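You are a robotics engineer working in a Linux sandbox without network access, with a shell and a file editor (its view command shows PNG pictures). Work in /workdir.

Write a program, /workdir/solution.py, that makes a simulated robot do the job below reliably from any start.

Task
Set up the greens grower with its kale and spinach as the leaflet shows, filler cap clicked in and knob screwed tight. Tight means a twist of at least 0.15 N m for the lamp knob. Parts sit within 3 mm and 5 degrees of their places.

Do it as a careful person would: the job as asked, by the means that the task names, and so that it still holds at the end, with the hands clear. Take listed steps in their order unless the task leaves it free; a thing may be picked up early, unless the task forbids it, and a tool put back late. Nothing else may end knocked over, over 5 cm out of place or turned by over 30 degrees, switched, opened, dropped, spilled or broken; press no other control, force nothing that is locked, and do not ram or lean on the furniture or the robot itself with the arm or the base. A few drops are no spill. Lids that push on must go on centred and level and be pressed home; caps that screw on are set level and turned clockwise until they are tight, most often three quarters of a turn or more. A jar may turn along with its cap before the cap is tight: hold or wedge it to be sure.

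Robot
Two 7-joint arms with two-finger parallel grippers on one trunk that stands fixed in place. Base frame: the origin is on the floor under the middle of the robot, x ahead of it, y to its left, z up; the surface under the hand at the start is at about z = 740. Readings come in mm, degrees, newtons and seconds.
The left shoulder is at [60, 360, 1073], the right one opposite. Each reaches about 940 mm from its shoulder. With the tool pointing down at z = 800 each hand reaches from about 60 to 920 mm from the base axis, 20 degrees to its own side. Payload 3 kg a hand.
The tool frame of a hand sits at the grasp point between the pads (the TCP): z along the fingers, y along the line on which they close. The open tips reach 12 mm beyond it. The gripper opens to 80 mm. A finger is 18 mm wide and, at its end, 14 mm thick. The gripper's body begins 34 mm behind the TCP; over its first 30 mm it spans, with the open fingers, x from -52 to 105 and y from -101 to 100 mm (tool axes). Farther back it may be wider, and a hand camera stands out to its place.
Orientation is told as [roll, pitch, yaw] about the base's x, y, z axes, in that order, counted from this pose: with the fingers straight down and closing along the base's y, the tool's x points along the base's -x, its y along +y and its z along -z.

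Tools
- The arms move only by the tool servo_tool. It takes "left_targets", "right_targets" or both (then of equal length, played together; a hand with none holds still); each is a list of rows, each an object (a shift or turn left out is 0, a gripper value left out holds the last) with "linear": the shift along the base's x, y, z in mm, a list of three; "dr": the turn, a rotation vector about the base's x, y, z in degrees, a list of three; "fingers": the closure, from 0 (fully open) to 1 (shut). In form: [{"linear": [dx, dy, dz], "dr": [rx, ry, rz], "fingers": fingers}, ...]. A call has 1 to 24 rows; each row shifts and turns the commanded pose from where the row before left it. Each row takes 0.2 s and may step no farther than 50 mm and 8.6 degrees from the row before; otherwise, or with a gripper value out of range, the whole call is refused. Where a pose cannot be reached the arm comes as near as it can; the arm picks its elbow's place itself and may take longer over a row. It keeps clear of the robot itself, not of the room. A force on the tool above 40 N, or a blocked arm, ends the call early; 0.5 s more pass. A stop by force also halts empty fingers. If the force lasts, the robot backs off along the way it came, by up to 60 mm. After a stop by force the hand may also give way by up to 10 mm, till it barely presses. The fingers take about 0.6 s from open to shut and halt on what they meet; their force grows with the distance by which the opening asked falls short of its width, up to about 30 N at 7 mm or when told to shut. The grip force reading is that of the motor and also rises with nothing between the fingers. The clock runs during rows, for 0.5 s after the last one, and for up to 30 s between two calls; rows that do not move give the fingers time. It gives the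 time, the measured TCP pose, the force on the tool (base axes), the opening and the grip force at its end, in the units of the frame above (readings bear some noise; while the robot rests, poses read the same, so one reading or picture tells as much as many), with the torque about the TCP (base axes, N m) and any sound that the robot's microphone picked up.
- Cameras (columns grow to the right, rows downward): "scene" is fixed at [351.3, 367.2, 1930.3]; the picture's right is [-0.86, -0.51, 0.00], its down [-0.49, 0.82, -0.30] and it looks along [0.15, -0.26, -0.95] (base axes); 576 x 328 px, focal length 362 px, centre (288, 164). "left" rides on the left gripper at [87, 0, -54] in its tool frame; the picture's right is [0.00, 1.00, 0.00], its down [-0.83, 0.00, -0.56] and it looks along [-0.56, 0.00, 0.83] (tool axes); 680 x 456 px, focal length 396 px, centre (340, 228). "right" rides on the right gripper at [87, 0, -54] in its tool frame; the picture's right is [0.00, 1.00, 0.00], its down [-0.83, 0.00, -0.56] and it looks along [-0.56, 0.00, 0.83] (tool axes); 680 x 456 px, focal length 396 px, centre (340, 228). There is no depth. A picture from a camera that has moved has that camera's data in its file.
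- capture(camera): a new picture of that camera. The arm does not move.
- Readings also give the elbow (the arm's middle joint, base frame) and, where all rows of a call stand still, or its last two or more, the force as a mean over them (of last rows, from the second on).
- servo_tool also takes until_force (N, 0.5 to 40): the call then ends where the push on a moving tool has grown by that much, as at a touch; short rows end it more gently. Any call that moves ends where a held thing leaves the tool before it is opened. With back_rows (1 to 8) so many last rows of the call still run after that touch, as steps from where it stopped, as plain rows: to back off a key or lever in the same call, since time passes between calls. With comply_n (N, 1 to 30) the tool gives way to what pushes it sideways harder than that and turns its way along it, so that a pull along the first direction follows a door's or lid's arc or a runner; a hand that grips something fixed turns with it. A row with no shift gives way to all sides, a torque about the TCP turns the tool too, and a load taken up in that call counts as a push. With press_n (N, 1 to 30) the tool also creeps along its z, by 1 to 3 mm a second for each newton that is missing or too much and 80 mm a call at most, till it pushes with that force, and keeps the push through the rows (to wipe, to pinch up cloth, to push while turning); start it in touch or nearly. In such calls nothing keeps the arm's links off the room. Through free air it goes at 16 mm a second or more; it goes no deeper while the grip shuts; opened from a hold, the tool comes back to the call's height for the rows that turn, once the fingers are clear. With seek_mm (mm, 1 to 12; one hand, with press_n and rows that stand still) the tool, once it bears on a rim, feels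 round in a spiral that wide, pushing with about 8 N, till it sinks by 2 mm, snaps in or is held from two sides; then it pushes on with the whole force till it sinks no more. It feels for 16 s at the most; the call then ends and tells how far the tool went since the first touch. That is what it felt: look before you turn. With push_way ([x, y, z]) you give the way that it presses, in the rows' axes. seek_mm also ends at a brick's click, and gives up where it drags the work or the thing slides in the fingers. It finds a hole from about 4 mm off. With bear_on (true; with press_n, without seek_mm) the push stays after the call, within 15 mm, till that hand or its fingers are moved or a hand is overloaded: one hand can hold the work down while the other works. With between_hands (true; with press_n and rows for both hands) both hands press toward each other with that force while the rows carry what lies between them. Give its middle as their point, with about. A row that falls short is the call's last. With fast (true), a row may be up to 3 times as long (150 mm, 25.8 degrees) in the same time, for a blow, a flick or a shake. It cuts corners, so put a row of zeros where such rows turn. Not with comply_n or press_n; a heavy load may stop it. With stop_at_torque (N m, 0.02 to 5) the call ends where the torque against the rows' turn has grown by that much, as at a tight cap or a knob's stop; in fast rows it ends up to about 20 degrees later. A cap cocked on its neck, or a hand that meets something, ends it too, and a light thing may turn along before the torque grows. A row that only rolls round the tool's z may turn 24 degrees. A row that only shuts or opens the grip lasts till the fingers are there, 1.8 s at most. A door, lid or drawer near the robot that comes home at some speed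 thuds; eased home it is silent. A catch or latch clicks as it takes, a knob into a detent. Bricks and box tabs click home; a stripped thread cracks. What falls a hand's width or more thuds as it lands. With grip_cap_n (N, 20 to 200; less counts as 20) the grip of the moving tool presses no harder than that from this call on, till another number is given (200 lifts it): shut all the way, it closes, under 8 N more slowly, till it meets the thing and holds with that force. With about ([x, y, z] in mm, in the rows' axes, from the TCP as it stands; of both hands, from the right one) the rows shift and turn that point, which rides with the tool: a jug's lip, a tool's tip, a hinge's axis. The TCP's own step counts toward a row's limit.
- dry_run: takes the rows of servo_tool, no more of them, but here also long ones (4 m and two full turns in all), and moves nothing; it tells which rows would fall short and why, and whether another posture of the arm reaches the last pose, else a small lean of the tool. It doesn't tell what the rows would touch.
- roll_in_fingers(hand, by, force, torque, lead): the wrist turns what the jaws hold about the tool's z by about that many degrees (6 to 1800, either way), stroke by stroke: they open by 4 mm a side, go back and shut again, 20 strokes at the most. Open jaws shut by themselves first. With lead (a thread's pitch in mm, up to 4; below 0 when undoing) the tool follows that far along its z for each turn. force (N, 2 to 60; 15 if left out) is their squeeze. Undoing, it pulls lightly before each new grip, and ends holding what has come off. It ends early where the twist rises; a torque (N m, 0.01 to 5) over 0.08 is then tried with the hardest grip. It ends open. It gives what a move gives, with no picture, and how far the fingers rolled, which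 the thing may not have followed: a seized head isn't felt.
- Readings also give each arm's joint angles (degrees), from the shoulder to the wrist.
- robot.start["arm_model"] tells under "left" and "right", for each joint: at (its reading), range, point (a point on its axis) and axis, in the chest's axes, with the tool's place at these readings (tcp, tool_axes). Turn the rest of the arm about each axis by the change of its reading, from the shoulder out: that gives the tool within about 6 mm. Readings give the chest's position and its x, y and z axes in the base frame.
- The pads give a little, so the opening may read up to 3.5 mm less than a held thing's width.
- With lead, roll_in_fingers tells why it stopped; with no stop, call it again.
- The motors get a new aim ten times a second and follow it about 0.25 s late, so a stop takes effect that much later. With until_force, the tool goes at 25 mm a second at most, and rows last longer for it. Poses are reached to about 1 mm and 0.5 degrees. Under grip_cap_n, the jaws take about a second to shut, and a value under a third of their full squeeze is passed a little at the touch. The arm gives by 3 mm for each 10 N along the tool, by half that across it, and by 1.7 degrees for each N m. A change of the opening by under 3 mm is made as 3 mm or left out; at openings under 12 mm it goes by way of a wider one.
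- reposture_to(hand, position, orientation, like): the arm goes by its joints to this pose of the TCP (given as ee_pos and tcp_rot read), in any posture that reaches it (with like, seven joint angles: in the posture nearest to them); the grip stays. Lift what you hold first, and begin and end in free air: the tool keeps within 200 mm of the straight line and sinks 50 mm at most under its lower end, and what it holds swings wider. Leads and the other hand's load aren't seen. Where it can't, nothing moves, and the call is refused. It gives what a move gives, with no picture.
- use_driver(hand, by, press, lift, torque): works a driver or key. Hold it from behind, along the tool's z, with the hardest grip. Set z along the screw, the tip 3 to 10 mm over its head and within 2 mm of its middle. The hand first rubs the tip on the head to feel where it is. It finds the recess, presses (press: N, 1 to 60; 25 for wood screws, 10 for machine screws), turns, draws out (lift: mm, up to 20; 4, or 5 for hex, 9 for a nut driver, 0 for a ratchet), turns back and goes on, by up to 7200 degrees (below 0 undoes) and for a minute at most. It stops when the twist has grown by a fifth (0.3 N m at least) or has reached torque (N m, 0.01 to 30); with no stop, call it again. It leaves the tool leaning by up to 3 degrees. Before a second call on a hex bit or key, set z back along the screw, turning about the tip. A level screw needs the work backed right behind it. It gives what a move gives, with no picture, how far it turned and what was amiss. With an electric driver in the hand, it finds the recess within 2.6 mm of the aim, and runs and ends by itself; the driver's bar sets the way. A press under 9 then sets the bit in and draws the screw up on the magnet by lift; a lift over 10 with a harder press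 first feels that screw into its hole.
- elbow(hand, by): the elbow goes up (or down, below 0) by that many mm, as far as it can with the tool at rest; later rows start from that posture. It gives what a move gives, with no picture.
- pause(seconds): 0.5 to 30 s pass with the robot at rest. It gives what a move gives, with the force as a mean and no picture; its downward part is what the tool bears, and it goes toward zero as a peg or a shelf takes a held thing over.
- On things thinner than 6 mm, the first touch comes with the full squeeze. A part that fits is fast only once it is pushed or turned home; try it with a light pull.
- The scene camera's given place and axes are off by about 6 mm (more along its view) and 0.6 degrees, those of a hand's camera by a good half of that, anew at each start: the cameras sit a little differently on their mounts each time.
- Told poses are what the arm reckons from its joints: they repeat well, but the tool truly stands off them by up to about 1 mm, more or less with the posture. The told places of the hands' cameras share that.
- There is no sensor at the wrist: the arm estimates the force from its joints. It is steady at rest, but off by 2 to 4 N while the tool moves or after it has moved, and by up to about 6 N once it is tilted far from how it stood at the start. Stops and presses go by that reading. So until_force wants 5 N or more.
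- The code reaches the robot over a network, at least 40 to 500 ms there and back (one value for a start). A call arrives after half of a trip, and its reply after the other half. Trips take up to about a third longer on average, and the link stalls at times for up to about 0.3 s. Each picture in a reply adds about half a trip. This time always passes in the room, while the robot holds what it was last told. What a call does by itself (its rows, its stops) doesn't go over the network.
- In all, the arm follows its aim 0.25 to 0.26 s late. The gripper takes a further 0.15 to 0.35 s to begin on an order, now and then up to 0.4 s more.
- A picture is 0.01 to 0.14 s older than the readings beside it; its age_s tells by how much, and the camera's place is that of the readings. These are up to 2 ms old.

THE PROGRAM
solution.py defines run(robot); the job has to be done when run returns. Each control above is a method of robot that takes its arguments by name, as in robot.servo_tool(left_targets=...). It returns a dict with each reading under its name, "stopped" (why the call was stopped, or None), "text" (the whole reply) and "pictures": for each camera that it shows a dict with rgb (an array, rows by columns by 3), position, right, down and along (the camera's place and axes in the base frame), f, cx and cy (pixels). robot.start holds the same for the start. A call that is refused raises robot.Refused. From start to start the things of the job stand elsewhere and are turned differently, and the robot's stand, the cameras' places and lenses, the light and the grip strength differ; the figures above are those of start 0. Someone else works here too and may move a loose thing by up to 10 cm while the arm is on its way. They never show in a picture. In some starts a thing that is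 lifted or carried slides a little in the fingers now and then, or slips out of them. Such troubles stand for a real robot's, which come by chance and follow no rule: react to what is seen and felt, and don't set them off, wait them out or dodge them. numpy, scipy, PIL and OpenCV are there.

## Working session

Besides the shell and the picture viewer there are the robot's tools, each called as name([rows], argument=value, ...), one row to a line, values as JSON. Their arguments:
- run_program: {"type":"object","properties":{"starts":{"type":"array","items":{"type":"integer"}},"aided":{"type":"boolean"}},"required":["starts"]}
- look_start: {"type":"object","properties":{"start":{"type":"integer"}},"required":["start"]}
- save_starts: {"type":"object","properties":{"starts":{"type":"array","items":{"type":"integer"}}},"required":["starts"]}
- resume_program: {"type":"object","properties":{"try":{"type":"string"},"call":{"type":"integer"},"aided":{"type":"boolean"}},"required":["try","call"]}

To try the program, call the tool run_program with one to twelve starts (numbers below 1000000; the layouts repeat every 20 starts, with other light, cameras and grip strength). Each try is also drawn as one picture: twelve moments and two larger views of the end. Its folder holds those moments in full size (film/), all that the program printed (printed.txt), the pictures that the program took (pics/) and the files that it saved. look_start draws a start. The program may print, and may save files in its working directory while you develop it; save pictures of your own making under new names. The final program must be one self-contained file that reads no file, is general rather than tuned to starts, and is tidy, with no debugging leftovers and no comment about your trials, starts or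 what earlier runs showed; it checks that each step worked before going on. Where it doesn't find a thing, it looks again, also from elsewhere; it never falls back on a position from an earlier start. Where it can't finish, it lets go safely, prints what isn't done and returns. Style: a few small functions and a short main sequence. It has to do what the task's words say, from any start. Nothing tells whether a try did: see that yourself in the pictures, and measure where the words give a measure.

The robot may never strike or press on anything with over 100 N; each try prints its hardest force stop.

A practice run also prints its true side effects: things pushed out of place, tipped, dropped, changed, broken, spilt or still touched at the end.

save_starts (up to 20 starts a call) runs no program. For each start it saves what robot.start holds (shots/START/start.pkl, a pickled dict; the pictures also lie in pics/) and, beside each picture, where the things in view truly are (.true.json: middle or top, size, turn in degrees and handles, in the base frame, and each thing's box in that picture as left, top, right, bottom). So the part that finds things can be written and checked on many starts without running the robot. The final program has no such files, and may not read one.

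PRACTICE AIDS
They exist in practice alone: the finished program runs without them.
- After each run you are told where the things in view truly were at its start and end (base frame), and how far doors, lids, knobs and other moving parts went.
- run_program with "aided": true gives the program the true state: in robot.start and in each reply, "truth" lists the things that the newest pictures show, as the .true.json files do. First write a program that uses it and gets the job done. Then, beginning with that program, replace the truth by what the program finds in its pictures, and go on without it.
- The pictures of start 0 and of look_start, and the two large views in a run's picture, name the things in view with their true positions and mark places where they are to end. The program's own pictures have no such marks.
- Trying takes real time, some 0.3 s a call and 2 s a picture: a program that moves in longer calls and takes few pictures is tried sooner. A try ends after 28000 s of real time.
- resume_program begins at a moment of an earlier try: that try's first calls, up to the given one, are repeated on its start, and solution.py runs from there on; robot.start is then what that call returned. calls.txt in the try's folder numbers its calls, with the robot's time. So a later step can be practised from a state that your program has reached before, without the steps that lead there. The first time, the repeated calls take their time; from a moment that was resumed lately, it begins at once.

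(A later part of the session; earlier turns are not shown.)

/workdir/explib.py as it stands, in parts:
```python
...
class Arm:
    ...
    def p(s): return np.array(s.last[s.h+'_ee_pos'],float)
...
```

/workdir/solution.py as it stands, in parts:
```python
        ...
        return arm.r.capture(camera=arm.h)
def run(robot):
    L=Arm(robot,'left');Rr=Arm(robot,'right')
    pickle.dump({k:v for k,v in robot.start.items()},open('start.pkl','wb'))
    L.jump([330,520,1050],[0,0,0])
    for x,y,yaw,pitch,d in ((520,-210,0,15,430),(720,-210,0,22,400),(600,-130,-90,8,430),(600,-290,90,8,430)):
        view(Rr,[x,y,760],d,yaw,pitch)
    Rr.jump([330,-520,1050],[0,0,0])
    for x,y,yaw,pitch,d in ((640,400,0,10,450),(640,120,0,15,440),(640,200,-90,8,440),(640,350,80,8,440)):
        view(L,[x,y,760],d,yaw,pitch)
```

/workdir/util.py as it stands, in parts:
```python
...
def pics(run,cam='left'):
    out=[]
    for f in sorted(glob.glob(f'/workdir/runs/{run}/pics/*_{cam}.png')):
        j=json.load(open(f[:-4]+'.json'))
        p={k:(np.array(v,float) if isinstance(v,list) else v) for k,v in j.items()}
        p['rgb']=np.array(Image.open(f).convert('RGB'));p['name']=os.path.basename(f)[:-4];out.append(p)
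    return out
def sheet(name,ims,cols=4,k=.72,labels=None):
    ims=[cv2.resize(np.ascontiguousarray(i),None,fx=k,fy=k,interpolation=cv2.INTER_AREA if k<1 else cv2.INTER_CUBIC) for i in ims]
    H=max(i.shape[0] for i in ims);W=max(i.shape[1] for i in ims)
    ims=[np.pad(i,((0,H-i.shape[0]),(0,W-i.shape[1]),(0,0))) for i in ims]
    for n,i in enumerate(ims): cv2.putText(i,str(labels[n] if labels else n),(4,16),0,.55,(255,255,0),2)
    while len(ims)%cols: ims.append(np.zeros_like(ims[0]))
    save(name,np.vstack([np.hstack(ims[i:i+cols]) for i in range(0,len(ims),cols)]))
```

```bash
cd /workdir; ls runs; ls runs/006*/ runs/006*/pics
```

```text
002_start0
003_start0
004_start17
005_start17
006_start20
006_start21
006_start22
006_start23
006_start24
006_start25
006_start26
006_start27
006_start28
006_start29
006_start30
006_start31
runs/006_start20/:
calls.txt
film
film.png
pics
printed.txt
solution.py
start.pkl

runs/006_start20/pics:
000_left.json
000_left.png
000_right.json
000_right.png
000_scene.json
000_scene.png
003_right.json
003_right.png
006_right.json
006_right.png
008_right.json
008_right.png
011_right.json
011_right.png
015_left.json
015_left.png
017_left.json
017_left.png
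020_left.json
020_left.png
022_left.json
022_left.png

runs/006_start21/:
calls.txt
film
film.png
pics
printed.txt
solution.py
start.pkl

runs/006_start21/pics:
000_left.json
000_left.png
000_right.json
000_right.png
000_scene.json
000_scene.png
003_right.json
003_right.png
006_right.json
006_right.png
008_right.json
008_right.png
011_right.json
011_right.png
014_left.json
014_left.png
017_left.json
017_left.png
019_left.json
019_left.png
022_left.json
022_left.png

runs/006_start22/:
calls.txt
film
film.png
pics
printed.txt
solution.py
start.pkl

runs/006_start22/pics:
000_left.json
000_left.png
000_right.json
000_right.png
000_scene.json
000_scene.png
003_right.json
003_right.png
006_right.json
006_right.png
008_right.json
008_right.png
011_right.json
011_right.png
015_left.json
015_left.png
017_left.json
017_left.png
020_left.json
020_left.png
023_left.json
023_left.png

runs/006_start23/:
calls.txt
film
film.png
pics
printed.txt
solution.py
start.pkl

runs/006_start23/pics:
000_left.json
000_left.png
000_right.json
000_right.png
000_scene.json
000_scene.png
003_right.json
003_right.png
006_right.json
006_right.png
008_right.json
008_right.png
011_right.json
011_right.png
014_left.json
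014_left.png
017_left.json
017_left.png
019_left.json
019_left.png
022_left.json
022_left.png

runs/006_start24/:
calls.txt
film
film.png
pics
printed.txt
solution.py
start.pkl

runs/006_start24/pics:
000_left.json
000_left.png
000_right.json
000_right.png
000_scene.json
000_scene.png
003_right.json
003_right.png
006_right.json
006_right.png
008_right.json
008_right.png
011_right.json
011_right.png
015_left.json
015_left.png
017_left.json
017_left.png
020_left.json
020_left.png
023_left.json
023_left.png

runs/006_start25/:
calls.txt
film
film.png
pics
printed.txt
solution.py
start.pkl

runs/006_start25/pics:
000_left.json
000_left.png
000_right.json
000_right.png
000_scene.json
000_scene.png
003_right.json
003_right.png
006_right.json
006_right.png
008_right.json
008_right.png
011_right.json
011_right.png
015_left.json
015_left.png
017_left.json
017_left.png
020_left.json
020_left.png
023_left.json
023_left.png

runs/006_start26/:
calls.txt
film
film.png
pics
printed.txt
solution.py
start.pkl

runs/006_start26/pics:
000_left.json
000_left.png
000_right.json
000_right.png
000_scene.json
000_scene.png
003_right.json
003_right.png
006_right.json
006_right.png
008_right.json
008_right.png
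011_right.json
011_right.png
015_left.json
015_left.png
017_left.json
017_left.png
020_left.json
020_left.png
023_left.json
023_left.png

runs/006_start27/:
calls.txt
film
film.png
pics
printed.txt
solution.py
start.pkl

runs/006_start27/pics:
000_left.json
000_left.png
000_right.json
000_right.png
000_scene.json
000_scene.png
003_right.json
003_right.png
006_right.json
006_right.png
008_right.json
008_right.png
011_right.json
011_right.png
015_left.json
015_left.png
017_left.json
017_left.png
020_left.json
020_left.png
023_left.json
023_left.png

runs/006_start28/:
calls.txt
film
film.png
pics
printed.txt
solution.py
start.pkl

runs/006_start28/pics:
000_left.json
000_left.png
000_right.json
000_right.png
000_scene.json
000_scene.png
003_right.json
003_right.png
006_right.json
006_right.png
008_right.json
008_right.png
011_right.json
011_right.png
014_left.json
014_left.png
017_left.json
017_left.png
019_left.json
019_left.png
022_left.json
022_left.png

runs/006_start29/:
calls.txt
film
film.png
pics
printed.txt
solution.py
start.pkl

runs/006_start29/pics:
000_left.json
000_left.png
000_right.json
000_right.png
000_scene.json
000_scene.png
003_right.json
003_right.png
006_right.json
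006_right.png
008_right.json
008_right.png
011_right.json
011_right.png
015_left.json
015_left.png
017_left.json
017_left.png
020_left.json
020_left.png
023_left.json
023_left.png

runs/006_start30/:
calls.txt
film
film.png
pics
printed.txt
solution.py
start.pkl

runs/006_start30/pics:
000_left.json
000_left.png
000_right.json
000_right.png
000_scene.json
000_scene.png
003_right.json
003_right.png
006_right.json
006_right.png
008_right.json
008_right.png
011_right.json
011_right.png
014_left.json
014_left.png
017_left.json
017_left.png
019_left.json
019_left.png
022_left.json
022_left.png

runs/006_start31/:
calls.txt
film
film.png
pics
printed.txt
solution.py
start.pkl

runs/006_start31/pics:
000_left.json
000_left.png
000_right.json
000_right.png
000_scene.json
000_scene.png
003_right.json
003_right.png
006_right.json
006_right.png
008_right.json
008_right.png
011_right.json
011_right.png
014_left.json
014_left.png
017_left.json
017_left.png
019_left.json
019_left.png
022_left.json
022_left.png
```

```bash
cd /workdir; sed -i "s/^def run(robot):/def run(robot):\n    globals()['print']=lambda *a,**k:None/" solution.py; tail -12 solution.py
```

```text
        if p[2]<950: arm.go(p,[roll,pitch,yaw])
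        return arm.r.capture(camera=arm.h)
def run(robot):
    globals()['print']=lambda *a,**k:None
    L=Arm(robot,'left');Rr=Arm(robot,'right')
    pickle.dump({k:v for k,v in robot.start.items()},open('start.pkl','wb'))
    L.jump([330,520,1050],[0,0,0])
    for x,y,yaw,pitch,d in ((520,-210,0,15,430),(720,-210,0,22,400),(600,-130,-90,8,430),(600,-290,90,8,430)):
        view(Rr,[x,y,760],d,yaw,pitch)
    Rr.jump([330,-520,1050],[0,0,0])
    for x,y,yaw,pitch,d in ((640,400,0,10,450),(640,120,0,15,440),(640,200,-90,8,440),(640,350,80,8,440)):
        view(L,[x,y,760],d,yaw,pitch)
```

run_program(starts=[32,33,34,35,36,37,38,39])

```text
start 32: the program ran to its end; ended at 37 s after 18 calls; force stops 0; side effects: none; picture: runs/007_start32/film.png
truly, at the start (base frame, mm): grower tank middle [605.0, 160.0, 775.0], turned -90.0 degrees; water pump middle [713.0, -32.0, 771.0], turned -90.0 degrees; planting deck middle [678.0, 455.0, 765.0], turned -93.0 degrees; net basket middle [493.0, -32.0, 774.0], turned -90.0 degrees; kale plug middle [542.0, -56.0, 773.0], turned -173.0 degrees; clear dome middle [616.0, -11.0, 767.0], turned 85.0 degrees; net basket middle [493.0, -104.0, 774.0], turned -90.0 degrees; kale plug middle [725.0, 37.0, 765.0], turned -48.0 degrees; clear dome middle [659.0, -88.0, 767.0], turned 171.0 degrees; net basket middle [493.0, -176.0, 774.0], turned -90.0 degrees; spinach plug middle [788.0, -128.0, 751.0], turned 86.0 degrees; clear dome middle [641.0, -176.0, 767.0], turned -90.0 degrees; net basket middle [469.0, -260.0, 774.0], turned 32.0 degrees; spinach plug middle [553.0, -151.0, 773.0], turned 150.0 degrees; clear dome middle [626.0, -242.0, 767.0], turned -154.0 degrees; water gauge middle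 [713.0, -248.0, 784.0], turned -90.0 degrees
truly, at the end (base frame, mm): grower tank middle [605.0, 160.0, 775.0], turned -90.0 degrees; water pump middle [713.0, -32.0, 771.0], turned -90.0 degrees; planting deck middle [678.0, 455.0, 765.0], turned -93.0 degrees; net basket middle [493.0, -32.0, 774.0], turned -90.0 degrees; kale plug middle [542.0, -56.0, 773.0], turned -173.0 degrees; net basket middle [493.0, -104.0, 774.0], turned -90.0 degrees; kale plug middle [725.0, 37.0, 765.0], turned -48.0 degrees; clear dome middle [659.0, -88.0, 767.0], turned 171.0 degrees; net basket middle [493.0, -176.0, 774.0], turned -90.0 degrees; spinach plug middle [788.0, -128.0, 751.0], turned 86.0 degrees; clear dome middle [641.0, -176.0, 767.0], turned -90.0 degrees; net basket middle [469.0, -260.0, 774.0], turned 32.0 degrees; spinach plug middle [553.0, -151.0, 773.0], turned 150.0 degrees; clear dome middle [626.0, -242.0, 767.0], turned -154.0 degrees; water gauge middle [713.0, -248.0, 784.0], turned -90.0 degrees; lamp post middle [466.0, 470.0, 763.0], turned 52.0 degrees

start 33: the program ran to its end; ended at 31 s after 18 calls; force stops 0; side effects: none; picture: runs/007_start33/film.png
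truly, at the start (base frame, mm): grower tank middle [639.0, -3.0, 775.0], turned 164.0 degrees; water pump middle [722.0, -192.0, 771.0], turned 38.0 degrees; planting deck middle [668.0, 297.0, 765.0], turned -85.0 degrees; net basket middle [493.0, -182.0, 774.0], turned -90.0 degrees; kale plug middle [593.0, -293.0, 773.0], turned 87.0 degrees; clear dome middle [641.0, -182.0, 767.0], turned -90.0 degrees; net basket middle [493.0, -254.0, 774.0], turned -90.0 degrees; kale plug middle [568.0, -238.0, 773.0], turned 179.0 degrees; clear dome middle [641.0, -254.0, 767.0], turned -90.0 degrees; net basket middle [493.0, -326.0, 774.0], turned -90.0 degrees; spinach plug middle [757.0, -464.0, 751.0], turned 18.0 degrees; clear dome middle [641.0, -326.0, 767.0], turned -90.0 degrees; net basket middle [352.0, -197.0, 766.0], turned 57.0 degrees; spinach plug middle [544.0, -283.0, 773.0], turned 132.0 degrees; clear dome middle [648.0, -442.0, 766.0], turned -39.0 degrees; water gauge middle [713.0, -398.0, 784.0], turned -90.0 degrees
truly, at the end (base frame, mm): grower tank middle [639.0, -3.0, 775.0], turned 164.0 degrees; water pump middle [722.0, -192.0, 771.0], turned 38.0 degrees; planting deck middle [668.0, 297.0, 765.0], turned -85.0 degrees; net basket middle [493.0, -182.0, 774.0], turned -90.0 degrees; kale plug middle [593.0, -293.0, 773.0], turned 87.0 degrees; clear dome middle [641.0, -182.0, 767.0], turned -90.0 degrees; net basket middle [493.0, -254.0, 774.0], turned -90.0 degrees; kale plug middle [568.0, -238.0, 773.0], turned 179.0 degrees; clear dome middle [641.0, -254.0, 767.0], turned -90.0 degrees; net basket middle [493.0, -326.0, 774.0], turned -90.0 degrees; spinach plug middle [757.0, -464.0, 751.0], turned 18.0 degrees; clear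 dome middle [641.0, -326.0, 767.0], turned -90.0 degrees; net basket middle [352.0, -197.0, 766.0], turned 57.0 degrees; spinach plug middle [544.0, -283.0, 773.0], turned 132.0 degrees; clear dome middle [648.0, -442.0, 766.0], turned -39.0 degrees; water gauge middle [713.0, -398.0, 784.0], turned -90.0 degrees

start 34: the program ran to its end; ended at 32 s after 18 calls; force stops 0; side effects: none; picture: runs/007_start34/film.png
truly, at the start (base frame, mm): grower tank middle [607.0, 4.0, 775.0], turned -177.0 degrees; water pump middle [724.0, -182.0, 771.0], turned 125.0 degrees; planting deck middle [673.0, 299.0, 765.0], turned -88.0 degrees; net basket middle [493.0, -182.0, 774.0], turned -90.0 degrees; kale plug middle [585.0, -270.0, 773.0], turned 178.0 degrees; clear dome middle [641.0, -182.0, 767.0], turned -90.0 degrees; net basket middle [493.0, -254.0, 774.0], turned -90.0 degrees; kale plug middle [552.0, -171.0, 773.0], turned -94.0 degrees; clear dome middle [642.0, -266.0, 767.0], turned 9.0 degrees; net basket middle [577.0, -340.0, 774.0], turned 156.0 degrees; spinach plug middle [567.0, -398.0, 773.0], turned -90.0 degrees; clear dome middle [641.0, -326.0, 767.0], turned -90.0 degrees; net basket middle [340.0, -245.0, 766.0], turned 0.0 degrees; spinach plug middle [553.0, -227.0, 773.0], turned -170.0 degrees; clear dome middle [514.0, -416.0, 767.0], turned -14.0 degrees; water gauge middle [713.0, -398.0, 784.0], turned -90.0 degrees
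truly, at the end (base frame, mm): grower tank middle [607.0, 4.0, 775.0], turned -177.0 degrees; water pump middle [724.0, -182.0, 771.0], turned 125.0 degrees; planting deck middle [673.0, 299.0, 765.0], turned -88.0 degrees; net basket middle [493.0, -182.0, 774.0], turned -90.0 degrees; kale plug middle [585.0, -270.0, 773.0], turned 178.0 degrees; clear dome middle [641.0, -182.0, 767.0], turned -90.0 degrees; net basket middle [493.0, -254.0, 774.0], turned -90.0 degrees; kale plug middle [552.0, -171.0, 773.0], turned -94.0 degrees; clear dome middle [642.0, -266.0, 767.0], turned 9.0 degrees; net basket middle [577.0, -340.0, 774.0], turned 156.0 degrees; spinach plug middle [567.0, -398.0, 773.0], turned -90.0 degrees; clear dome middle [641.0, -326.0, 767.0], turned -90.0 degrees; net basket middle [340.0, -245.0, 766.0], turned 0.0 degrees; spinach plug middle [553.0, -227.0, 773.0], turned -170.0 degrees; clear dome middle [514.0, -416.0, 767.0], turned -14.0 degrees; water gauge middle [713.0, -398.0, 784.0], turned -90.0 degrees

start 35: the program ran to its end; ended at 34 s after 18 calls; force stops 0; side effects: none; picture: runs/007_start35/film.png
truly, at the start (base frame, mm): grower tank middle [683.0, 110.0, 775.0], turned 91.0 degrees; water pump middle [752.0, -75.0, 771.0], turned 24.0 degrees; planting deck middle [721.0, 472.0, 765.0], turned -82.0 degrees; net basket middle [543.0, -82.0, 774.0], turned -90.0 degrees; kale plug middle [617.0, -226.0, 773.0], turned -90.0 degrees; clear dome middle [691.0, -82.0, 767.0], turned -90.0 degrees; net basket middle [543.0, -154.0, 774.0], turned -90.0 degrees; kale plug middle [617.0, -82.0, 773.0], turned -90.0 degrees; clear dome middle [691.0, -154.0, 767.0], turned -90.0 degrees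; net basket middle [543.0, -226.0, 774.0], turned -90.0 degrees; spinach plug middle [563.0, -300.0, 773.0], turned 99.0 degrees; clear dome middle [691.0, -226.0, 767.0], turned -90.0 degrees; net basket middle [415.0, -235.0, 766.0], turned -46.0 degrees; spinach plug middle [604.0, -146.0, 773.0], turned -157.0 degrees; clear dome middle [691.0, -298.0, 767.0], turned -90.0 degrees; water gauge middle [763.0, -298.0, 784.0], turned -90.0 degrees
truly, at the end (base frame, mm): grower tank middle [683.0, 110.0, 775.0], turned 91.0 degrees; water pump middle [752.0, -75.0, 771.0], turned 24.0 degrees; planting deck middle [721.0, 472.0, 765.0], turned -82.0 degrees; net basket middle [543.0, -82.0, 774.0], turned -90.0 degrees; kale plug middle [617.0, -226.0, 773.0], turned -90.0 degrees; clear dome middle [691.0, -82.0, 767.0], turned -90.0 degrees; net basket middle [543.0, -154.0, 774.0], turned -90.0 degrees; kale plug middle [617.0, -82.0, 773.0], turned -90.0 degrees; clear dome middle [691.0, -154.0, 767.0], turned -90.0 degrees; net basket middle [543.0, -226.0, 774.0], turned -90.0 degrees; spinach plug middle [563.0, -300.0, 773.0], turned 99.0 degrees; clear dome middle [691.0, -226.0, 767.0], turned -90.0 degrees; net basket middle [415.0, -235.0, 766.0], turned -46.0 degrees; spinach plug middle [604.0, -146.0, 773.0], turned -157.0 degrees; clear dome middle [691.0, -298.0, 767.0], turned -90.0 degrees; water gauge middle [763.0, -298.0, 784.0], turned -90.0 degrees

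start 36: the program ran to its end; ended at 32 s after 18 calls; force stops 0; side effects: none; picture: runs/007_start36/film.png
truly, at the start (base frame, mm): grower tank middle [605.0, 210.0, 775.0], turned -90.0 degrees; water pump middle [707.0, 31.0, 771.0], turned -60.0 degrees; planting deck middle [678.0, 539.0, 765.0], turned -85.0 degrees; net basket middle [480.0, 22.0, 774.0], turned 37.0 degrees; kale plug middle [574.0, -170.0, 773.0], turned 146.0 degrees; clear dome middle [641.0, 18.0, 767.0], turned -90.0 degrees; net basket middle [482.0, -55.0, 774.0], turned -44.0 degrees; kale plug middle [581.0, 42.0, 773.0], turned -60.0 degrees; clear dome middle [641.0, -54.0, 767.0], turned -90.0 degrees; net basket middle [509.0, -167.0, 774.0], turned 115.0 degrees; spinach plug middle [782.0, -141.0, 751.0], turned -113.0 degrees; clear dome middle [641.0, -126.0, 767.0], turned -90.0 degrees; net basket middle [374.0, -91.0, 766.0], turned 77.0 degrees; spinach plug middle [563.0, -21.0, 773.0], turned 10.0 degrees; clear dome middle [641.0, -198.0, 767.0], turned -90.0 degrees; water gauge middle [713.0, -198.0, 784.0], turned -90.0 degrees
truly, at the end (base frame, mm): grower tank middle [605.0, 210.0, 775.0], turned -90.0 degrees; water pump middle [707.0, 31.0, 771.0], turned -60.0 degrees; planting deck middle [678.0, 539.0, 765.0], turned -85.0 degrees; net basket middle [480.0, 22.0, 774.0], turned 37.0 degrees; kale plug middle [574.0, -170.0, 773.0], turned 146.0 degrees; clear dome middle [641.0, 18.0, 767.0], turned -90.0 degrees; net basket middle [482.0, -55.0, 774.0], turned -44.0 degrees; kale plug middle [581.0, 42.0, 773.0], turned -60.0 degrees; clear dome middle [641.0, -54.0, 767.0], turned -90.0 degrees; net basket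 middle [509.0, -167.0, 774.0], turned 115.0 degrees; spinach plug middle [782.0, -141.0, 751.0], turned -113.0 degrees; clear dome middle [641.0, -126.0, 767.0], turned -90.0 degrees; net basket middle [374.0, -91.0, 766.0], turned 77.0 degrees; spinach plug middle [563.0, -21.0, 773.0], turned 10.0 degrees; clear dome middle [641.0, -198.0, 767.0], turned -90.0 degrees; water gauge middle [713.0, -198.0, 784.0], turned -90.0 degrees

start 37: the program ran to its end; ended at 31 s after 18 calls; force stops 0; side effects: none; picture: runs/007_start37/film.png
truly, at the start (base frame, mm): grower tank middle [667.0, 109.0, 775.0], turned 172.0 degrees; water pump middle [763.0, -82.0, 771.0], turned -90.0 degrees; planting deck middle [717.0, 423.0, 765.0], turned -94.0 degrees; net basket middle [543.0, -82.0, 774.0], turned -90.0 degrees; kale plug middle [639.0, -197.0, 773.0], turned 121.0 degrees; clear dome middle [674.0, -64.0, 767.0], turned -8.0 degrees; net basket middle [527.0, -162.0, 774.0], turned 16.0 degrees; kale plug middle [774.0, -24.0, 765.0], turned 100.0 degrees; clear dome middle [691.0, -154.0, 767.0], turned -90.0 degrees; net basket middle [543.0, -226.0, 774.0], turned -90.0 degrees; spinach plug middle [799.0, -369.0, 751.0], turned -8.0 degrees; clear dome middle [691.0, -226.0, 767.0], turned -90.0 degrees; net basket middle [481.0, -356.0, 758.0], turned 105.0 degrees; spinach plug middle [599.0, -140.0, 773.0], turned 83.0 degrees; clear dome middle [588.0, -311.0, 767.0], turned -173.0 degrees; water gauge middle [763.0, -298.0, 784.0], turned -90.0 degrees
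truly, at the end (base frame, mm): grower tank middle [667.0, 109.0, 775.0], turned 172.0 degrees; water pump middle [763.0, -82.0, 771.0], turned -90.0 degrees; planting deck middle [717.0, 423.0, 765.0], turned -94.0 degrees; net basket middle [543.0, -82.0, 774.0], turned -90.0 degrees; kale plug middle [639.0, -197.0, 773.0], turned 121.0 degrees; clear dome middle [674.0, -64.0, 767.0], turned -8.0 degrees; net basket middle [527.0, -162.0, 774.0], turned 16.0 degrees; kale plug middle [774.0, -24.0, 765.0], turned 100.0 degrees; clear dome middle [691.0, -154.0, 767.0], turned -90.0 degrees; net basket middle [543.0, -226.0, 774.0], turned -90.0 degrees; spinach plug middle [799.0, -369.0, 751.0], turned -8.0 degrees; clear dome middle [691.0, -226.0, 767.0], turned -90.0 degrees; net basket middle [481.0, -356.0, 758.0], turned 105.0 degrees; spinach plug middle [599.0, -140.0, 773.0], turned 83.0 degrees; clear dome middle [588.0, -311.0, 767.0], turned -173.0 degrees; water gauge middle [763.0, -298.0, 784.0], turned -90.0 degrees

start 38: the program ran to its end; ended at 33 s after 18 calls; force stops 0; side effects: none; picture: runs/007_start38/film.png
truly, at the start (base frame, mm): grower tank middle [602.0, 106.0, 775.0], turned 162.0 degrees; water pump middle [689.0, -85.0, 771.0], turned 55.0 degrees; planting deck middle [671.0, 400.0, 765.0], turned -89.0 degrees; net basket middle [493.0, -82.0, 774.0], turned -90.0 degrees; kale plug middle [547.0, -238.0, 773.0], turned -102.0 degrees; clear dome middle [617.0, -79.0, 767.0], turned 180.0 degrees; net basket middle [493.0, -154.0, 774.0], turned -90.0 degrees; kale plug middle [567.0, -82.0, 773.0], turned -90.0 degrees; clear dome middle [641.0, -154.0, 767.0], turned -90.0 degrees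; net basket middle [471.0, -213.0, 774.0], turned -7.0 degrees; spinach plug middle [567.0, -298.0, 773.0], turned -90.0 degrees; clear dome middle [641.0, -226.0, 767.0], turned -90.0 degrees; spinach plug middle [580.0, -154.0, 773.0], turned 112.0 degrees; clear dome middle [641.0, -298.0, 767.0], turned -90.0 degrees; water gauge middle [713.0, -298.0, 784.0], turned -90.0 degrees; lamp post middle [458.0, 399.0, 763.0], turned 56.0 degrees
truly, at the end (base frame, mm): grower tank middle [602.0, 106.0, 775.0], turned 162.0 degrees; water pump middle [689.0, -85.0, 771.0], turned 55.0 degrees; planting deck middle [671.0, 400.0, 765.0], turned -89.0 degrees; net basket middle [493.0, -82.0, 774.0], turned -90.0 degrees; kale plug middle [547.0, -238.0, 773.0], turned -102.0 degrees; clear dome middle [617.0, -79.0, 767.0], turned 180.0 degrees; net basket middle [493.0, -154.0, 774.0], turned -90.0 degrees; kale plug middle [567.0, -82.0, 773.0], turned -90.0 degrees; clear dome middle [641.0, -154.0, 767.0], turned -90.0 degrees; net basket middle [471.0, -213.0, 774.0], turned -7.0 degrees; spinach plug middle [567.0, -298.0, 773.0], turned -90.0 degrees; clear dome middle [641.0, -226.0, 767.0], turned -90.0 degrees; net basket middle [379.0, -209.0, 766.0], turned -141.0 degrees; spinach plug middle [580.0, -154.0, 773.0], turned 112.0 degrees; clear dome middle [641.0, -298.0, 767.0], turned -90.0 degrees; water gauge middle [713.0, -298.0, 784.0], turned -90.0 degrees

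start 39: the program ran to its end; ended at 34 s after 18 calls; force stops 0; side effects: none; picture: runs/007_start39/film.png
truly, at the start (base frame, mm): grower tank middle [598.0, 27.0, 775.0], turned 12.0 degrees; water pump middle [763.0, -132.0, 771.0], turned -90.0 degrees; planting deck middle [716.0, 299.0, 765.0], turned -95.0 degrees; net basket middle [543.0, -132.0, 774.0], turned -90.0 degrees; kale plug middle [601.0, -298.0, 773.0], turned -157.0 degrees; clear dome middle [691.0, -132.0, 767.0], turned -90.0 degrees; net basket middle [543.0, -204.0, 774.0], turned -90.0 degrees; kale plug middle [613.0, -110.0, 773.0], turned 39.0 degrees; clear dome middle [670.0, -213.0, 767.0], turned -80.0 degrees; net basket middle [543.0, -276.0, 774.0], turned -90.0 degrees; spinach plug middle [600.0, -361.0, 773.0], turned -126.0 degrees; clear dome middle [682.0, -310.0, 767.0], turned 11.0 degrees; net basket middle [388.0, -160.0, 766.0], turned 45.0 degrees; spinach plug middle [595.0, -217.0, 773.0], turned 112.0 degrees; clear dome middle [676.0, -384.0, 767.0], turned -12.0 degrees; water gauge middle [763.0, -348.0, 784.0], turned -90.0 degrees
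truly, at the end (base frame, mm): grower tank middle [598.0, 27.0, 775.0], turned 12.0 degrees; water pump middle [763.0, -132.0, 771.0], turned -90.0 degrees; planting deck middle [716.0, 299.0, 765.0], turned -95.0 degrees; net basket middle [543.0, -132.0, 774.0], turned -90.0 degrees; kale plug middle [601.0, -298.0, 773.0], turned -157.0 degrees; clear dome middle [691.0, -132.0, 767.0], turned -90.0 degrees; net basket middle [543.0, -204.0, 774.0], turned -90.0 degrees; kale plug middle [613.0, -110.0, 773.0], turned 39.0 degrees; clear dome middle [670.0, -213.0, 767.0], turned -80.0 degrees; net basket middle [543.0, -276.0, 774.0], turned -90.0 degrees; spinach plug middle [600.0, -361.0, 773.0], turned -126.0 degrees; clear dome middle [682.0, -310.0, 767.0], turned 11.0 degrees; net basket middle [388.0, -160.0, 766.0], turned 45.0 degrees; spinach plug middle [595.0, -217.0, 773.0], turned 112.0 degrees; clear dome middle [676.0, -384.0, 767.0], turned -12.0 degrees; water gauge middle [763.0, -348.0, 784.0], turned -90.0 degrees
```

```bash
cd /workdir; cat >> util.py <<'EOF'
def rundir(s,n=None):
    g=sorted(glob.glob(f'/workdir/runs/{"%03d"%n if n else "*"}_start{s}'));return os.path.basename(g[-1])
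def survey(s,cam): return pics(rundir(s,6 if s<32 else 7),cam)[1:]
EOF
python3 -c "
from util import *
sheet('a',[p['rgb'] for s in (37,28) for p in survey(s,'right')]+[p['rgb'] for s in (37,) for p in survey(s,'left')],3,.9)
sheet('b',[survey(s,'right')[1]['rgb'][60:400,100:620] for s in range(20,40)],4,.75,list(range(20,40)))
"
```

```text
(no output)
```

View /workdir/v/a.png

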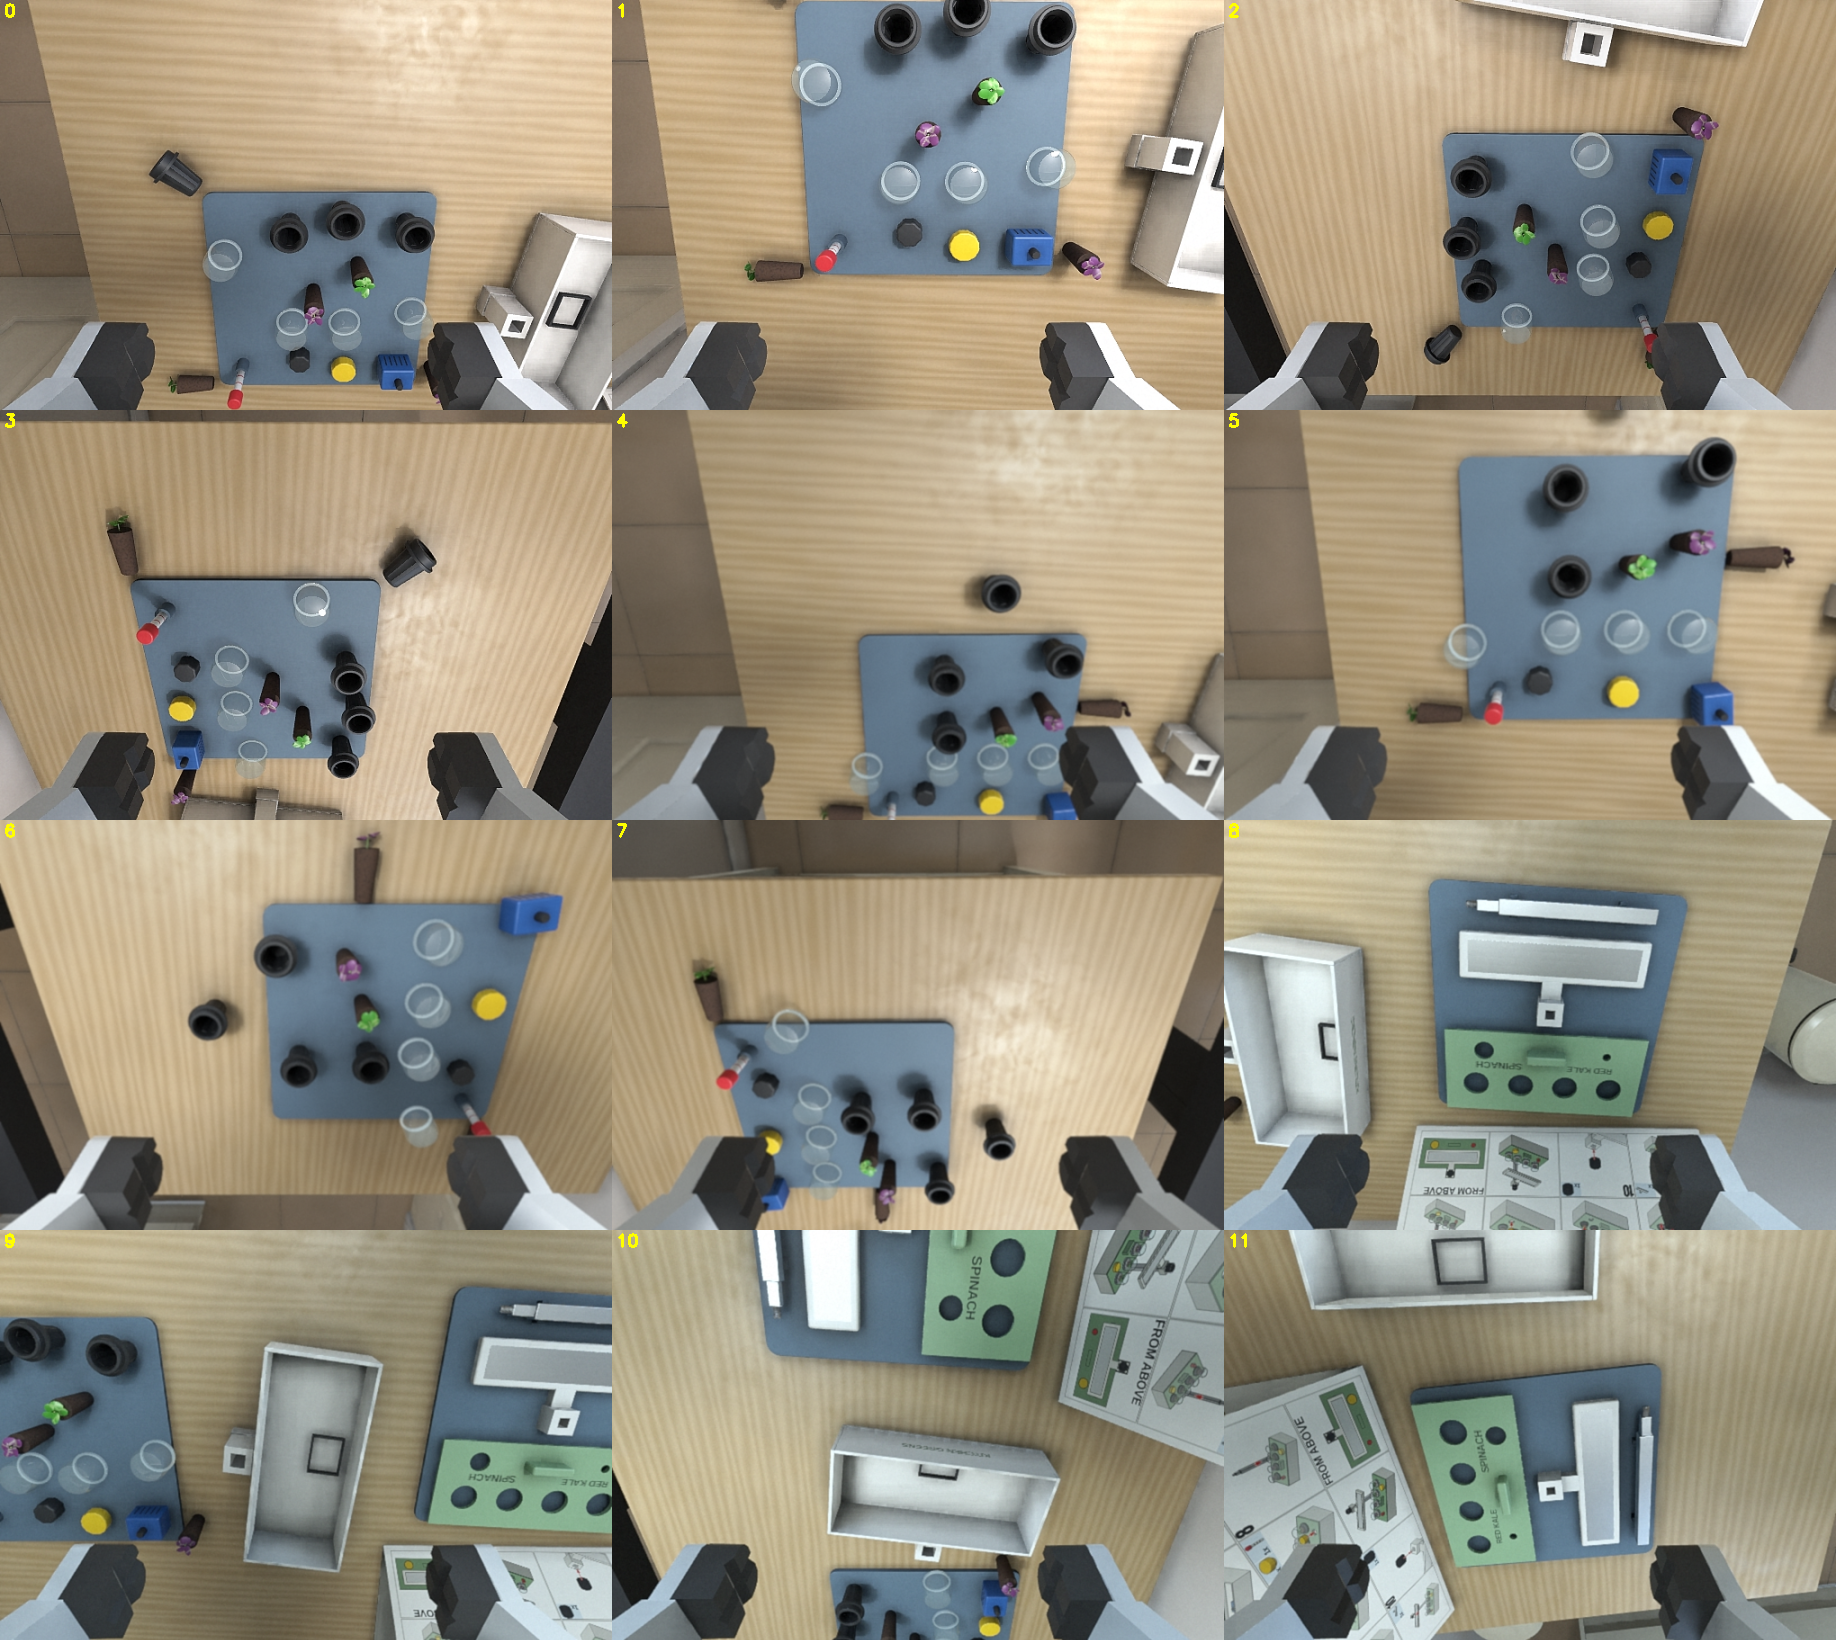

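View /workdir/v/b.png

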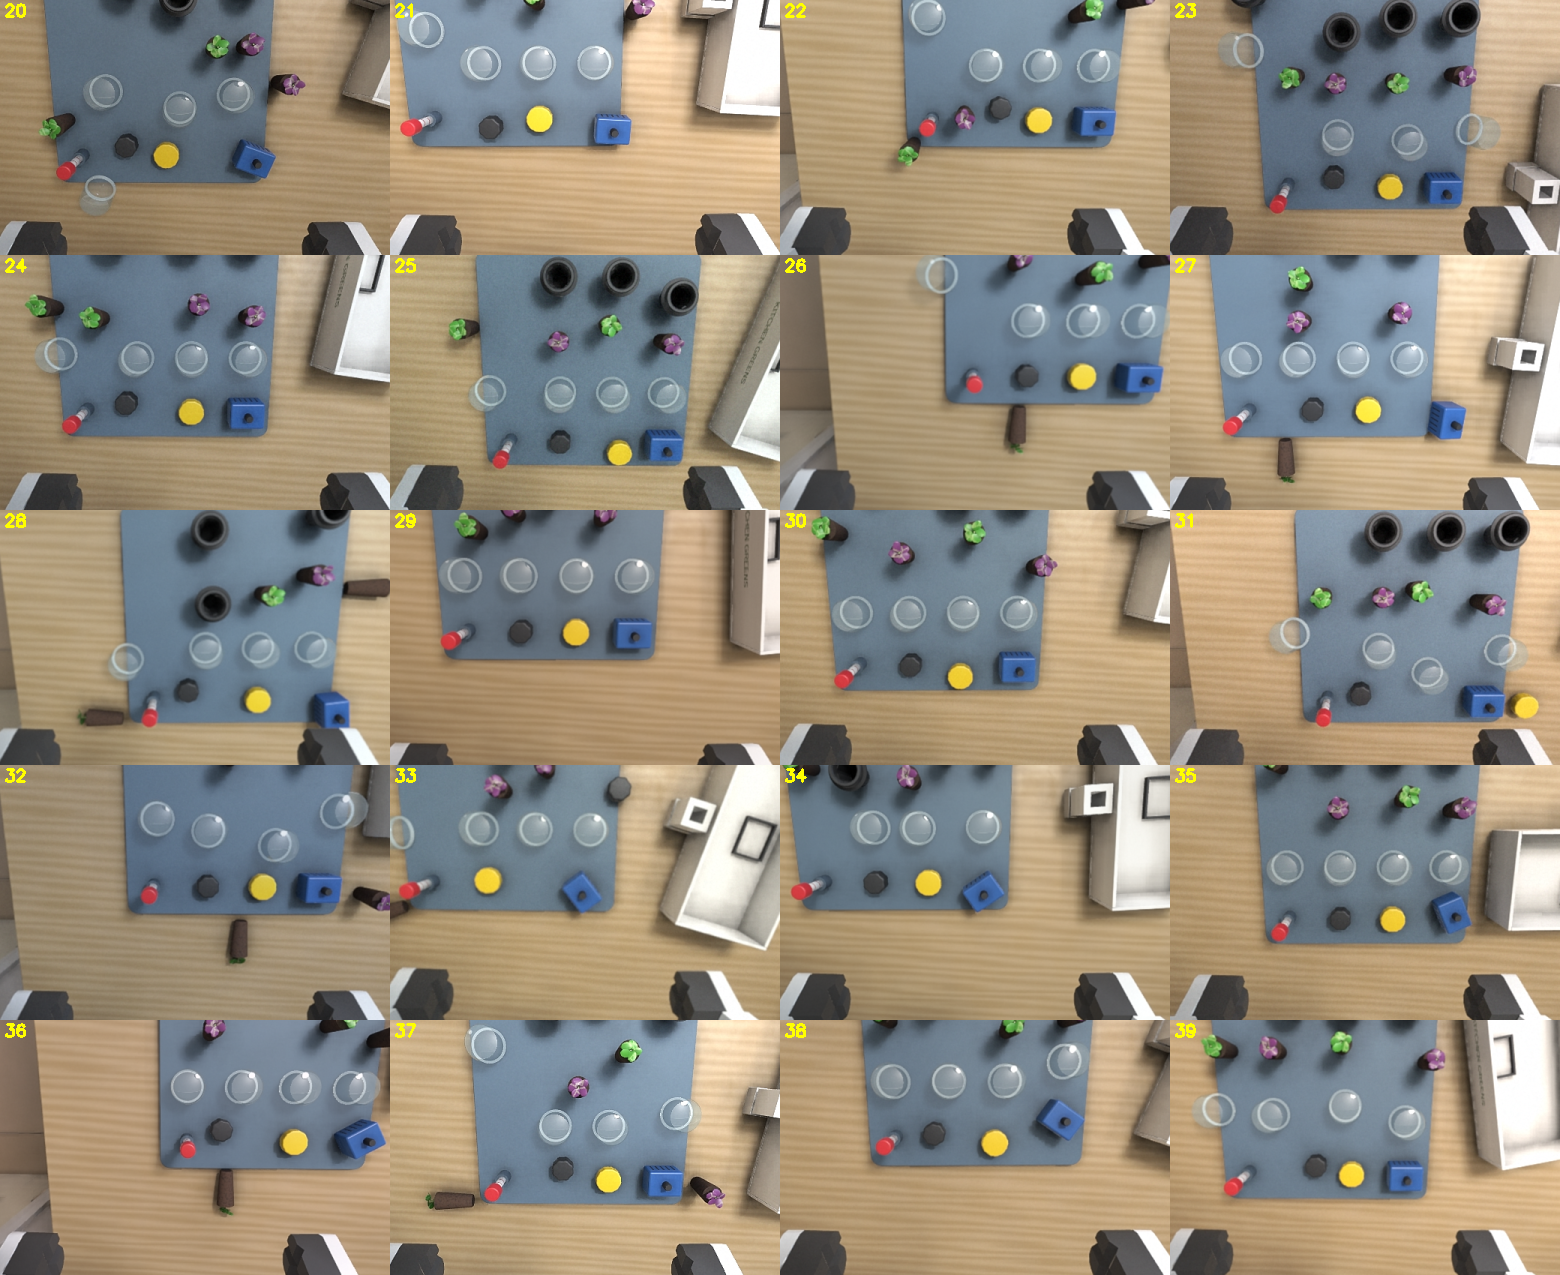

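```bash
cd /workdir; cat runs/006_start20/pics/003_right.json; echo; cat > col.py <<'EOF'
from geo import *
def wb(rgb):
    f=rgb[:330:3,::3].reshape(-1,3).astype(float)+1
    m=(f[:,0]>f[:,1])&(f[:,1]>f[:,2]*1.12)&(f[:,0]>100)
    w=np.median(f[m],0);return w,m.mean()
if __name__=='__main__':
  for s in range(20,40):
    print(s,[ (tuple(int(v) for v in wb(p['rgb'])[0]),round(float(wb(p['rgb'])[1]),2)) for c in('right','left') for p in survey(s,c)[::2]])
EOF
python3 col.py; cat cal1.py | head -40
```

```text
{"position": [380.5, -210.5, 1165.4], "right": [0.0058, 1.0, -0.0001], "down": [0.9451, -0.0054, 0.3268], "along": [0.3268, -0.002, -0.9451], "f": 396.2, "cx": 340.0, "cy": 228.0, "age_s": 0.097}
20 [((181, 156, 121), 0.78), ((180, 154, 119), 0.71), ((181, 153, 117), 0.54), ((191, 163, 128), 0.45)]
21 [((231, 197, 157), 0.67), ((206, 174, 134), 0.64), ((159, 137, 108), 0.49), ((189, 162, 131), 0.35)]
22 [((200, 174, 136), 0.74), ((199, 173, 135), 0.69), ((194, 169, 133), 0.41), ((177, 157, 125), 0.44)]
23 [((196, 169, 137), 0.85), ((188, 162, 130), 0.7), ((176, 155, 125), 0.7), ((172, 152, 126), 0.52)]
24 [((187, 167, 136), 0.72), ((176, 155, 123), 0.61), ((178, 154, 122), 0.59), ((171, 150, 122), 0.48)]
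25 [((186, 167, 132), 0.83), ((217, 195, 153), 0.64), ((204, 181, 146), 0.62), ((198, 178, 146), 0.55)]
26 [((191, 170, 135), 0.74), ((206, 182, 145), 0.63), ((175, 151, 116), 0.43), ((164, 141, 109), 0.52)]
27 [((207, 183, 149), 0.8), ((229, 201, 162), 0.66), ((194, 170, 138), 0.53), ((203, 179, 149), 0.35)]
28 [((187, 168, 136), 0.85), ((198, 177, 142), 0.68), ((180, 159, 129), 0.65), ((172, 152, 123), 0.63)]
29 [((209, 176, 137), 0.7), ((190, 160, 122), 0.64), ((165, 143, 114), 0.46), ((177, 154, 127), 0.31)]
30 [((216, 186, 145), 0.78), ((183, 157, 120), 0.71), ((204, 169, 128), 0.57), ((187, 155, 118), 0.43)]
31 [((219, 184, 144), 0.88), ((244, 205, 160), 0.64), ((190, 158, 123), 0.6), ((179, 149, 114), 0.6)]
32 [((173, 155, 130), 0.62), ((176, 158, 129), 0.61), ((178, 158, 128), 0.46), ((149, 134, 109), 0.47)]
33 [((181, 158, 123), 0.71), ((185, 160, 122), 0.64), ((165, 145, 115), 0.47), ((199, 176, 144), 0.3)]
34 [((186, 163, 128), 0.68), ((186, 162, 124), 0.64), ((153, 126, 95), 0.51), ((189, 157, 122), 0.32)]
35 [((191, 164, 128), 0.82), ((193, 165, 127), 0.67), ((188, 166, 129), 0.58), ((199, 177, 141), 0.56)]
36 [((204, 172, 136), 0.75), ((191, 161, 126), 0.62), ((165, 147, 119), 0.46), ((144, 128, 102), 0.57)]
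37 [((201, 176, 142), 0.81), ((190, 165, 131), 0.71), ((167, 158, 128), 0.52), ((182, 173, 142), 0.47)]
38 [((191, 163, 129), 0.75), ((199, 171, 134), 0.7), ((189, 163, 127), 0.44), ((188, 165, 131), 0.4)]
39 [((223, 190, 149), 0.74), ((229, 194, 149), 0.6), ((166, 150, 121), 0.58), ((179, 162, 133), 0.38)]
from geo import *
B=np.array([0,0,1.])
def tank(x,p):
    q=np.array([x['x'],x['y'],x['z'],x['yaw']]);R=Rot.from_euler('z',q[3],degrees=True).as_matrix()
    m=[(*rect(0,0,x['L'],x['W'],70,30),B),(*rect(0,0,x['L']-2*x['t'],x['W']-2*x['t'],70,30),-B)]
    return [(place(q,a),t@R.T,tn) for a,t,tn in m]
out={}
for run,cam,sl,(cx,cy,yaw) in (('003_start0','left',slice(1,13),(565,81,164)),('005_start17','right',slice(1,6),(667,109,172))):
    P=pics(run,cam)[sl];ex,ey=E(yaw);c=np.array([cx,cy,0])-18*ey
    x=dict(x=c[0],y=c[1],z=740,yaw=yaw,L=260,W=120,t=3,**{'c%d'%i:0 for i in range(8)})
    C=['c%d'%i for i in range(6)]
    x=fit(P,tank,x,['x','y','yaw']+C,rngs=(12,8,5,3))
    x1=fit(P,tank,x,['x','y','z','yaw','t']+C,rngs=(3,2))
    x2=fit(P,tank,x1,['x','y','z','yaw','t','L','W','c6','c7']+C,rngs=(2,2),show='cal'+cam)
    out[cam]=(x1,x2)
pickle.dump(out,open('cal1.pkl','wb'))
```

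```bash
cd /workdir; python3 -c "
from util import *
sheet('b',[survey(s,'left')[k]['rgb'][:400,60:620] for s,k in [(20,0),(21,1),(22,2),(23,3),(24,0),(25,1),(26,2),(29,3),(32,0),(33,1),(35,2),(36,3)]],4,.7)
"
```

```text
(no output)
```

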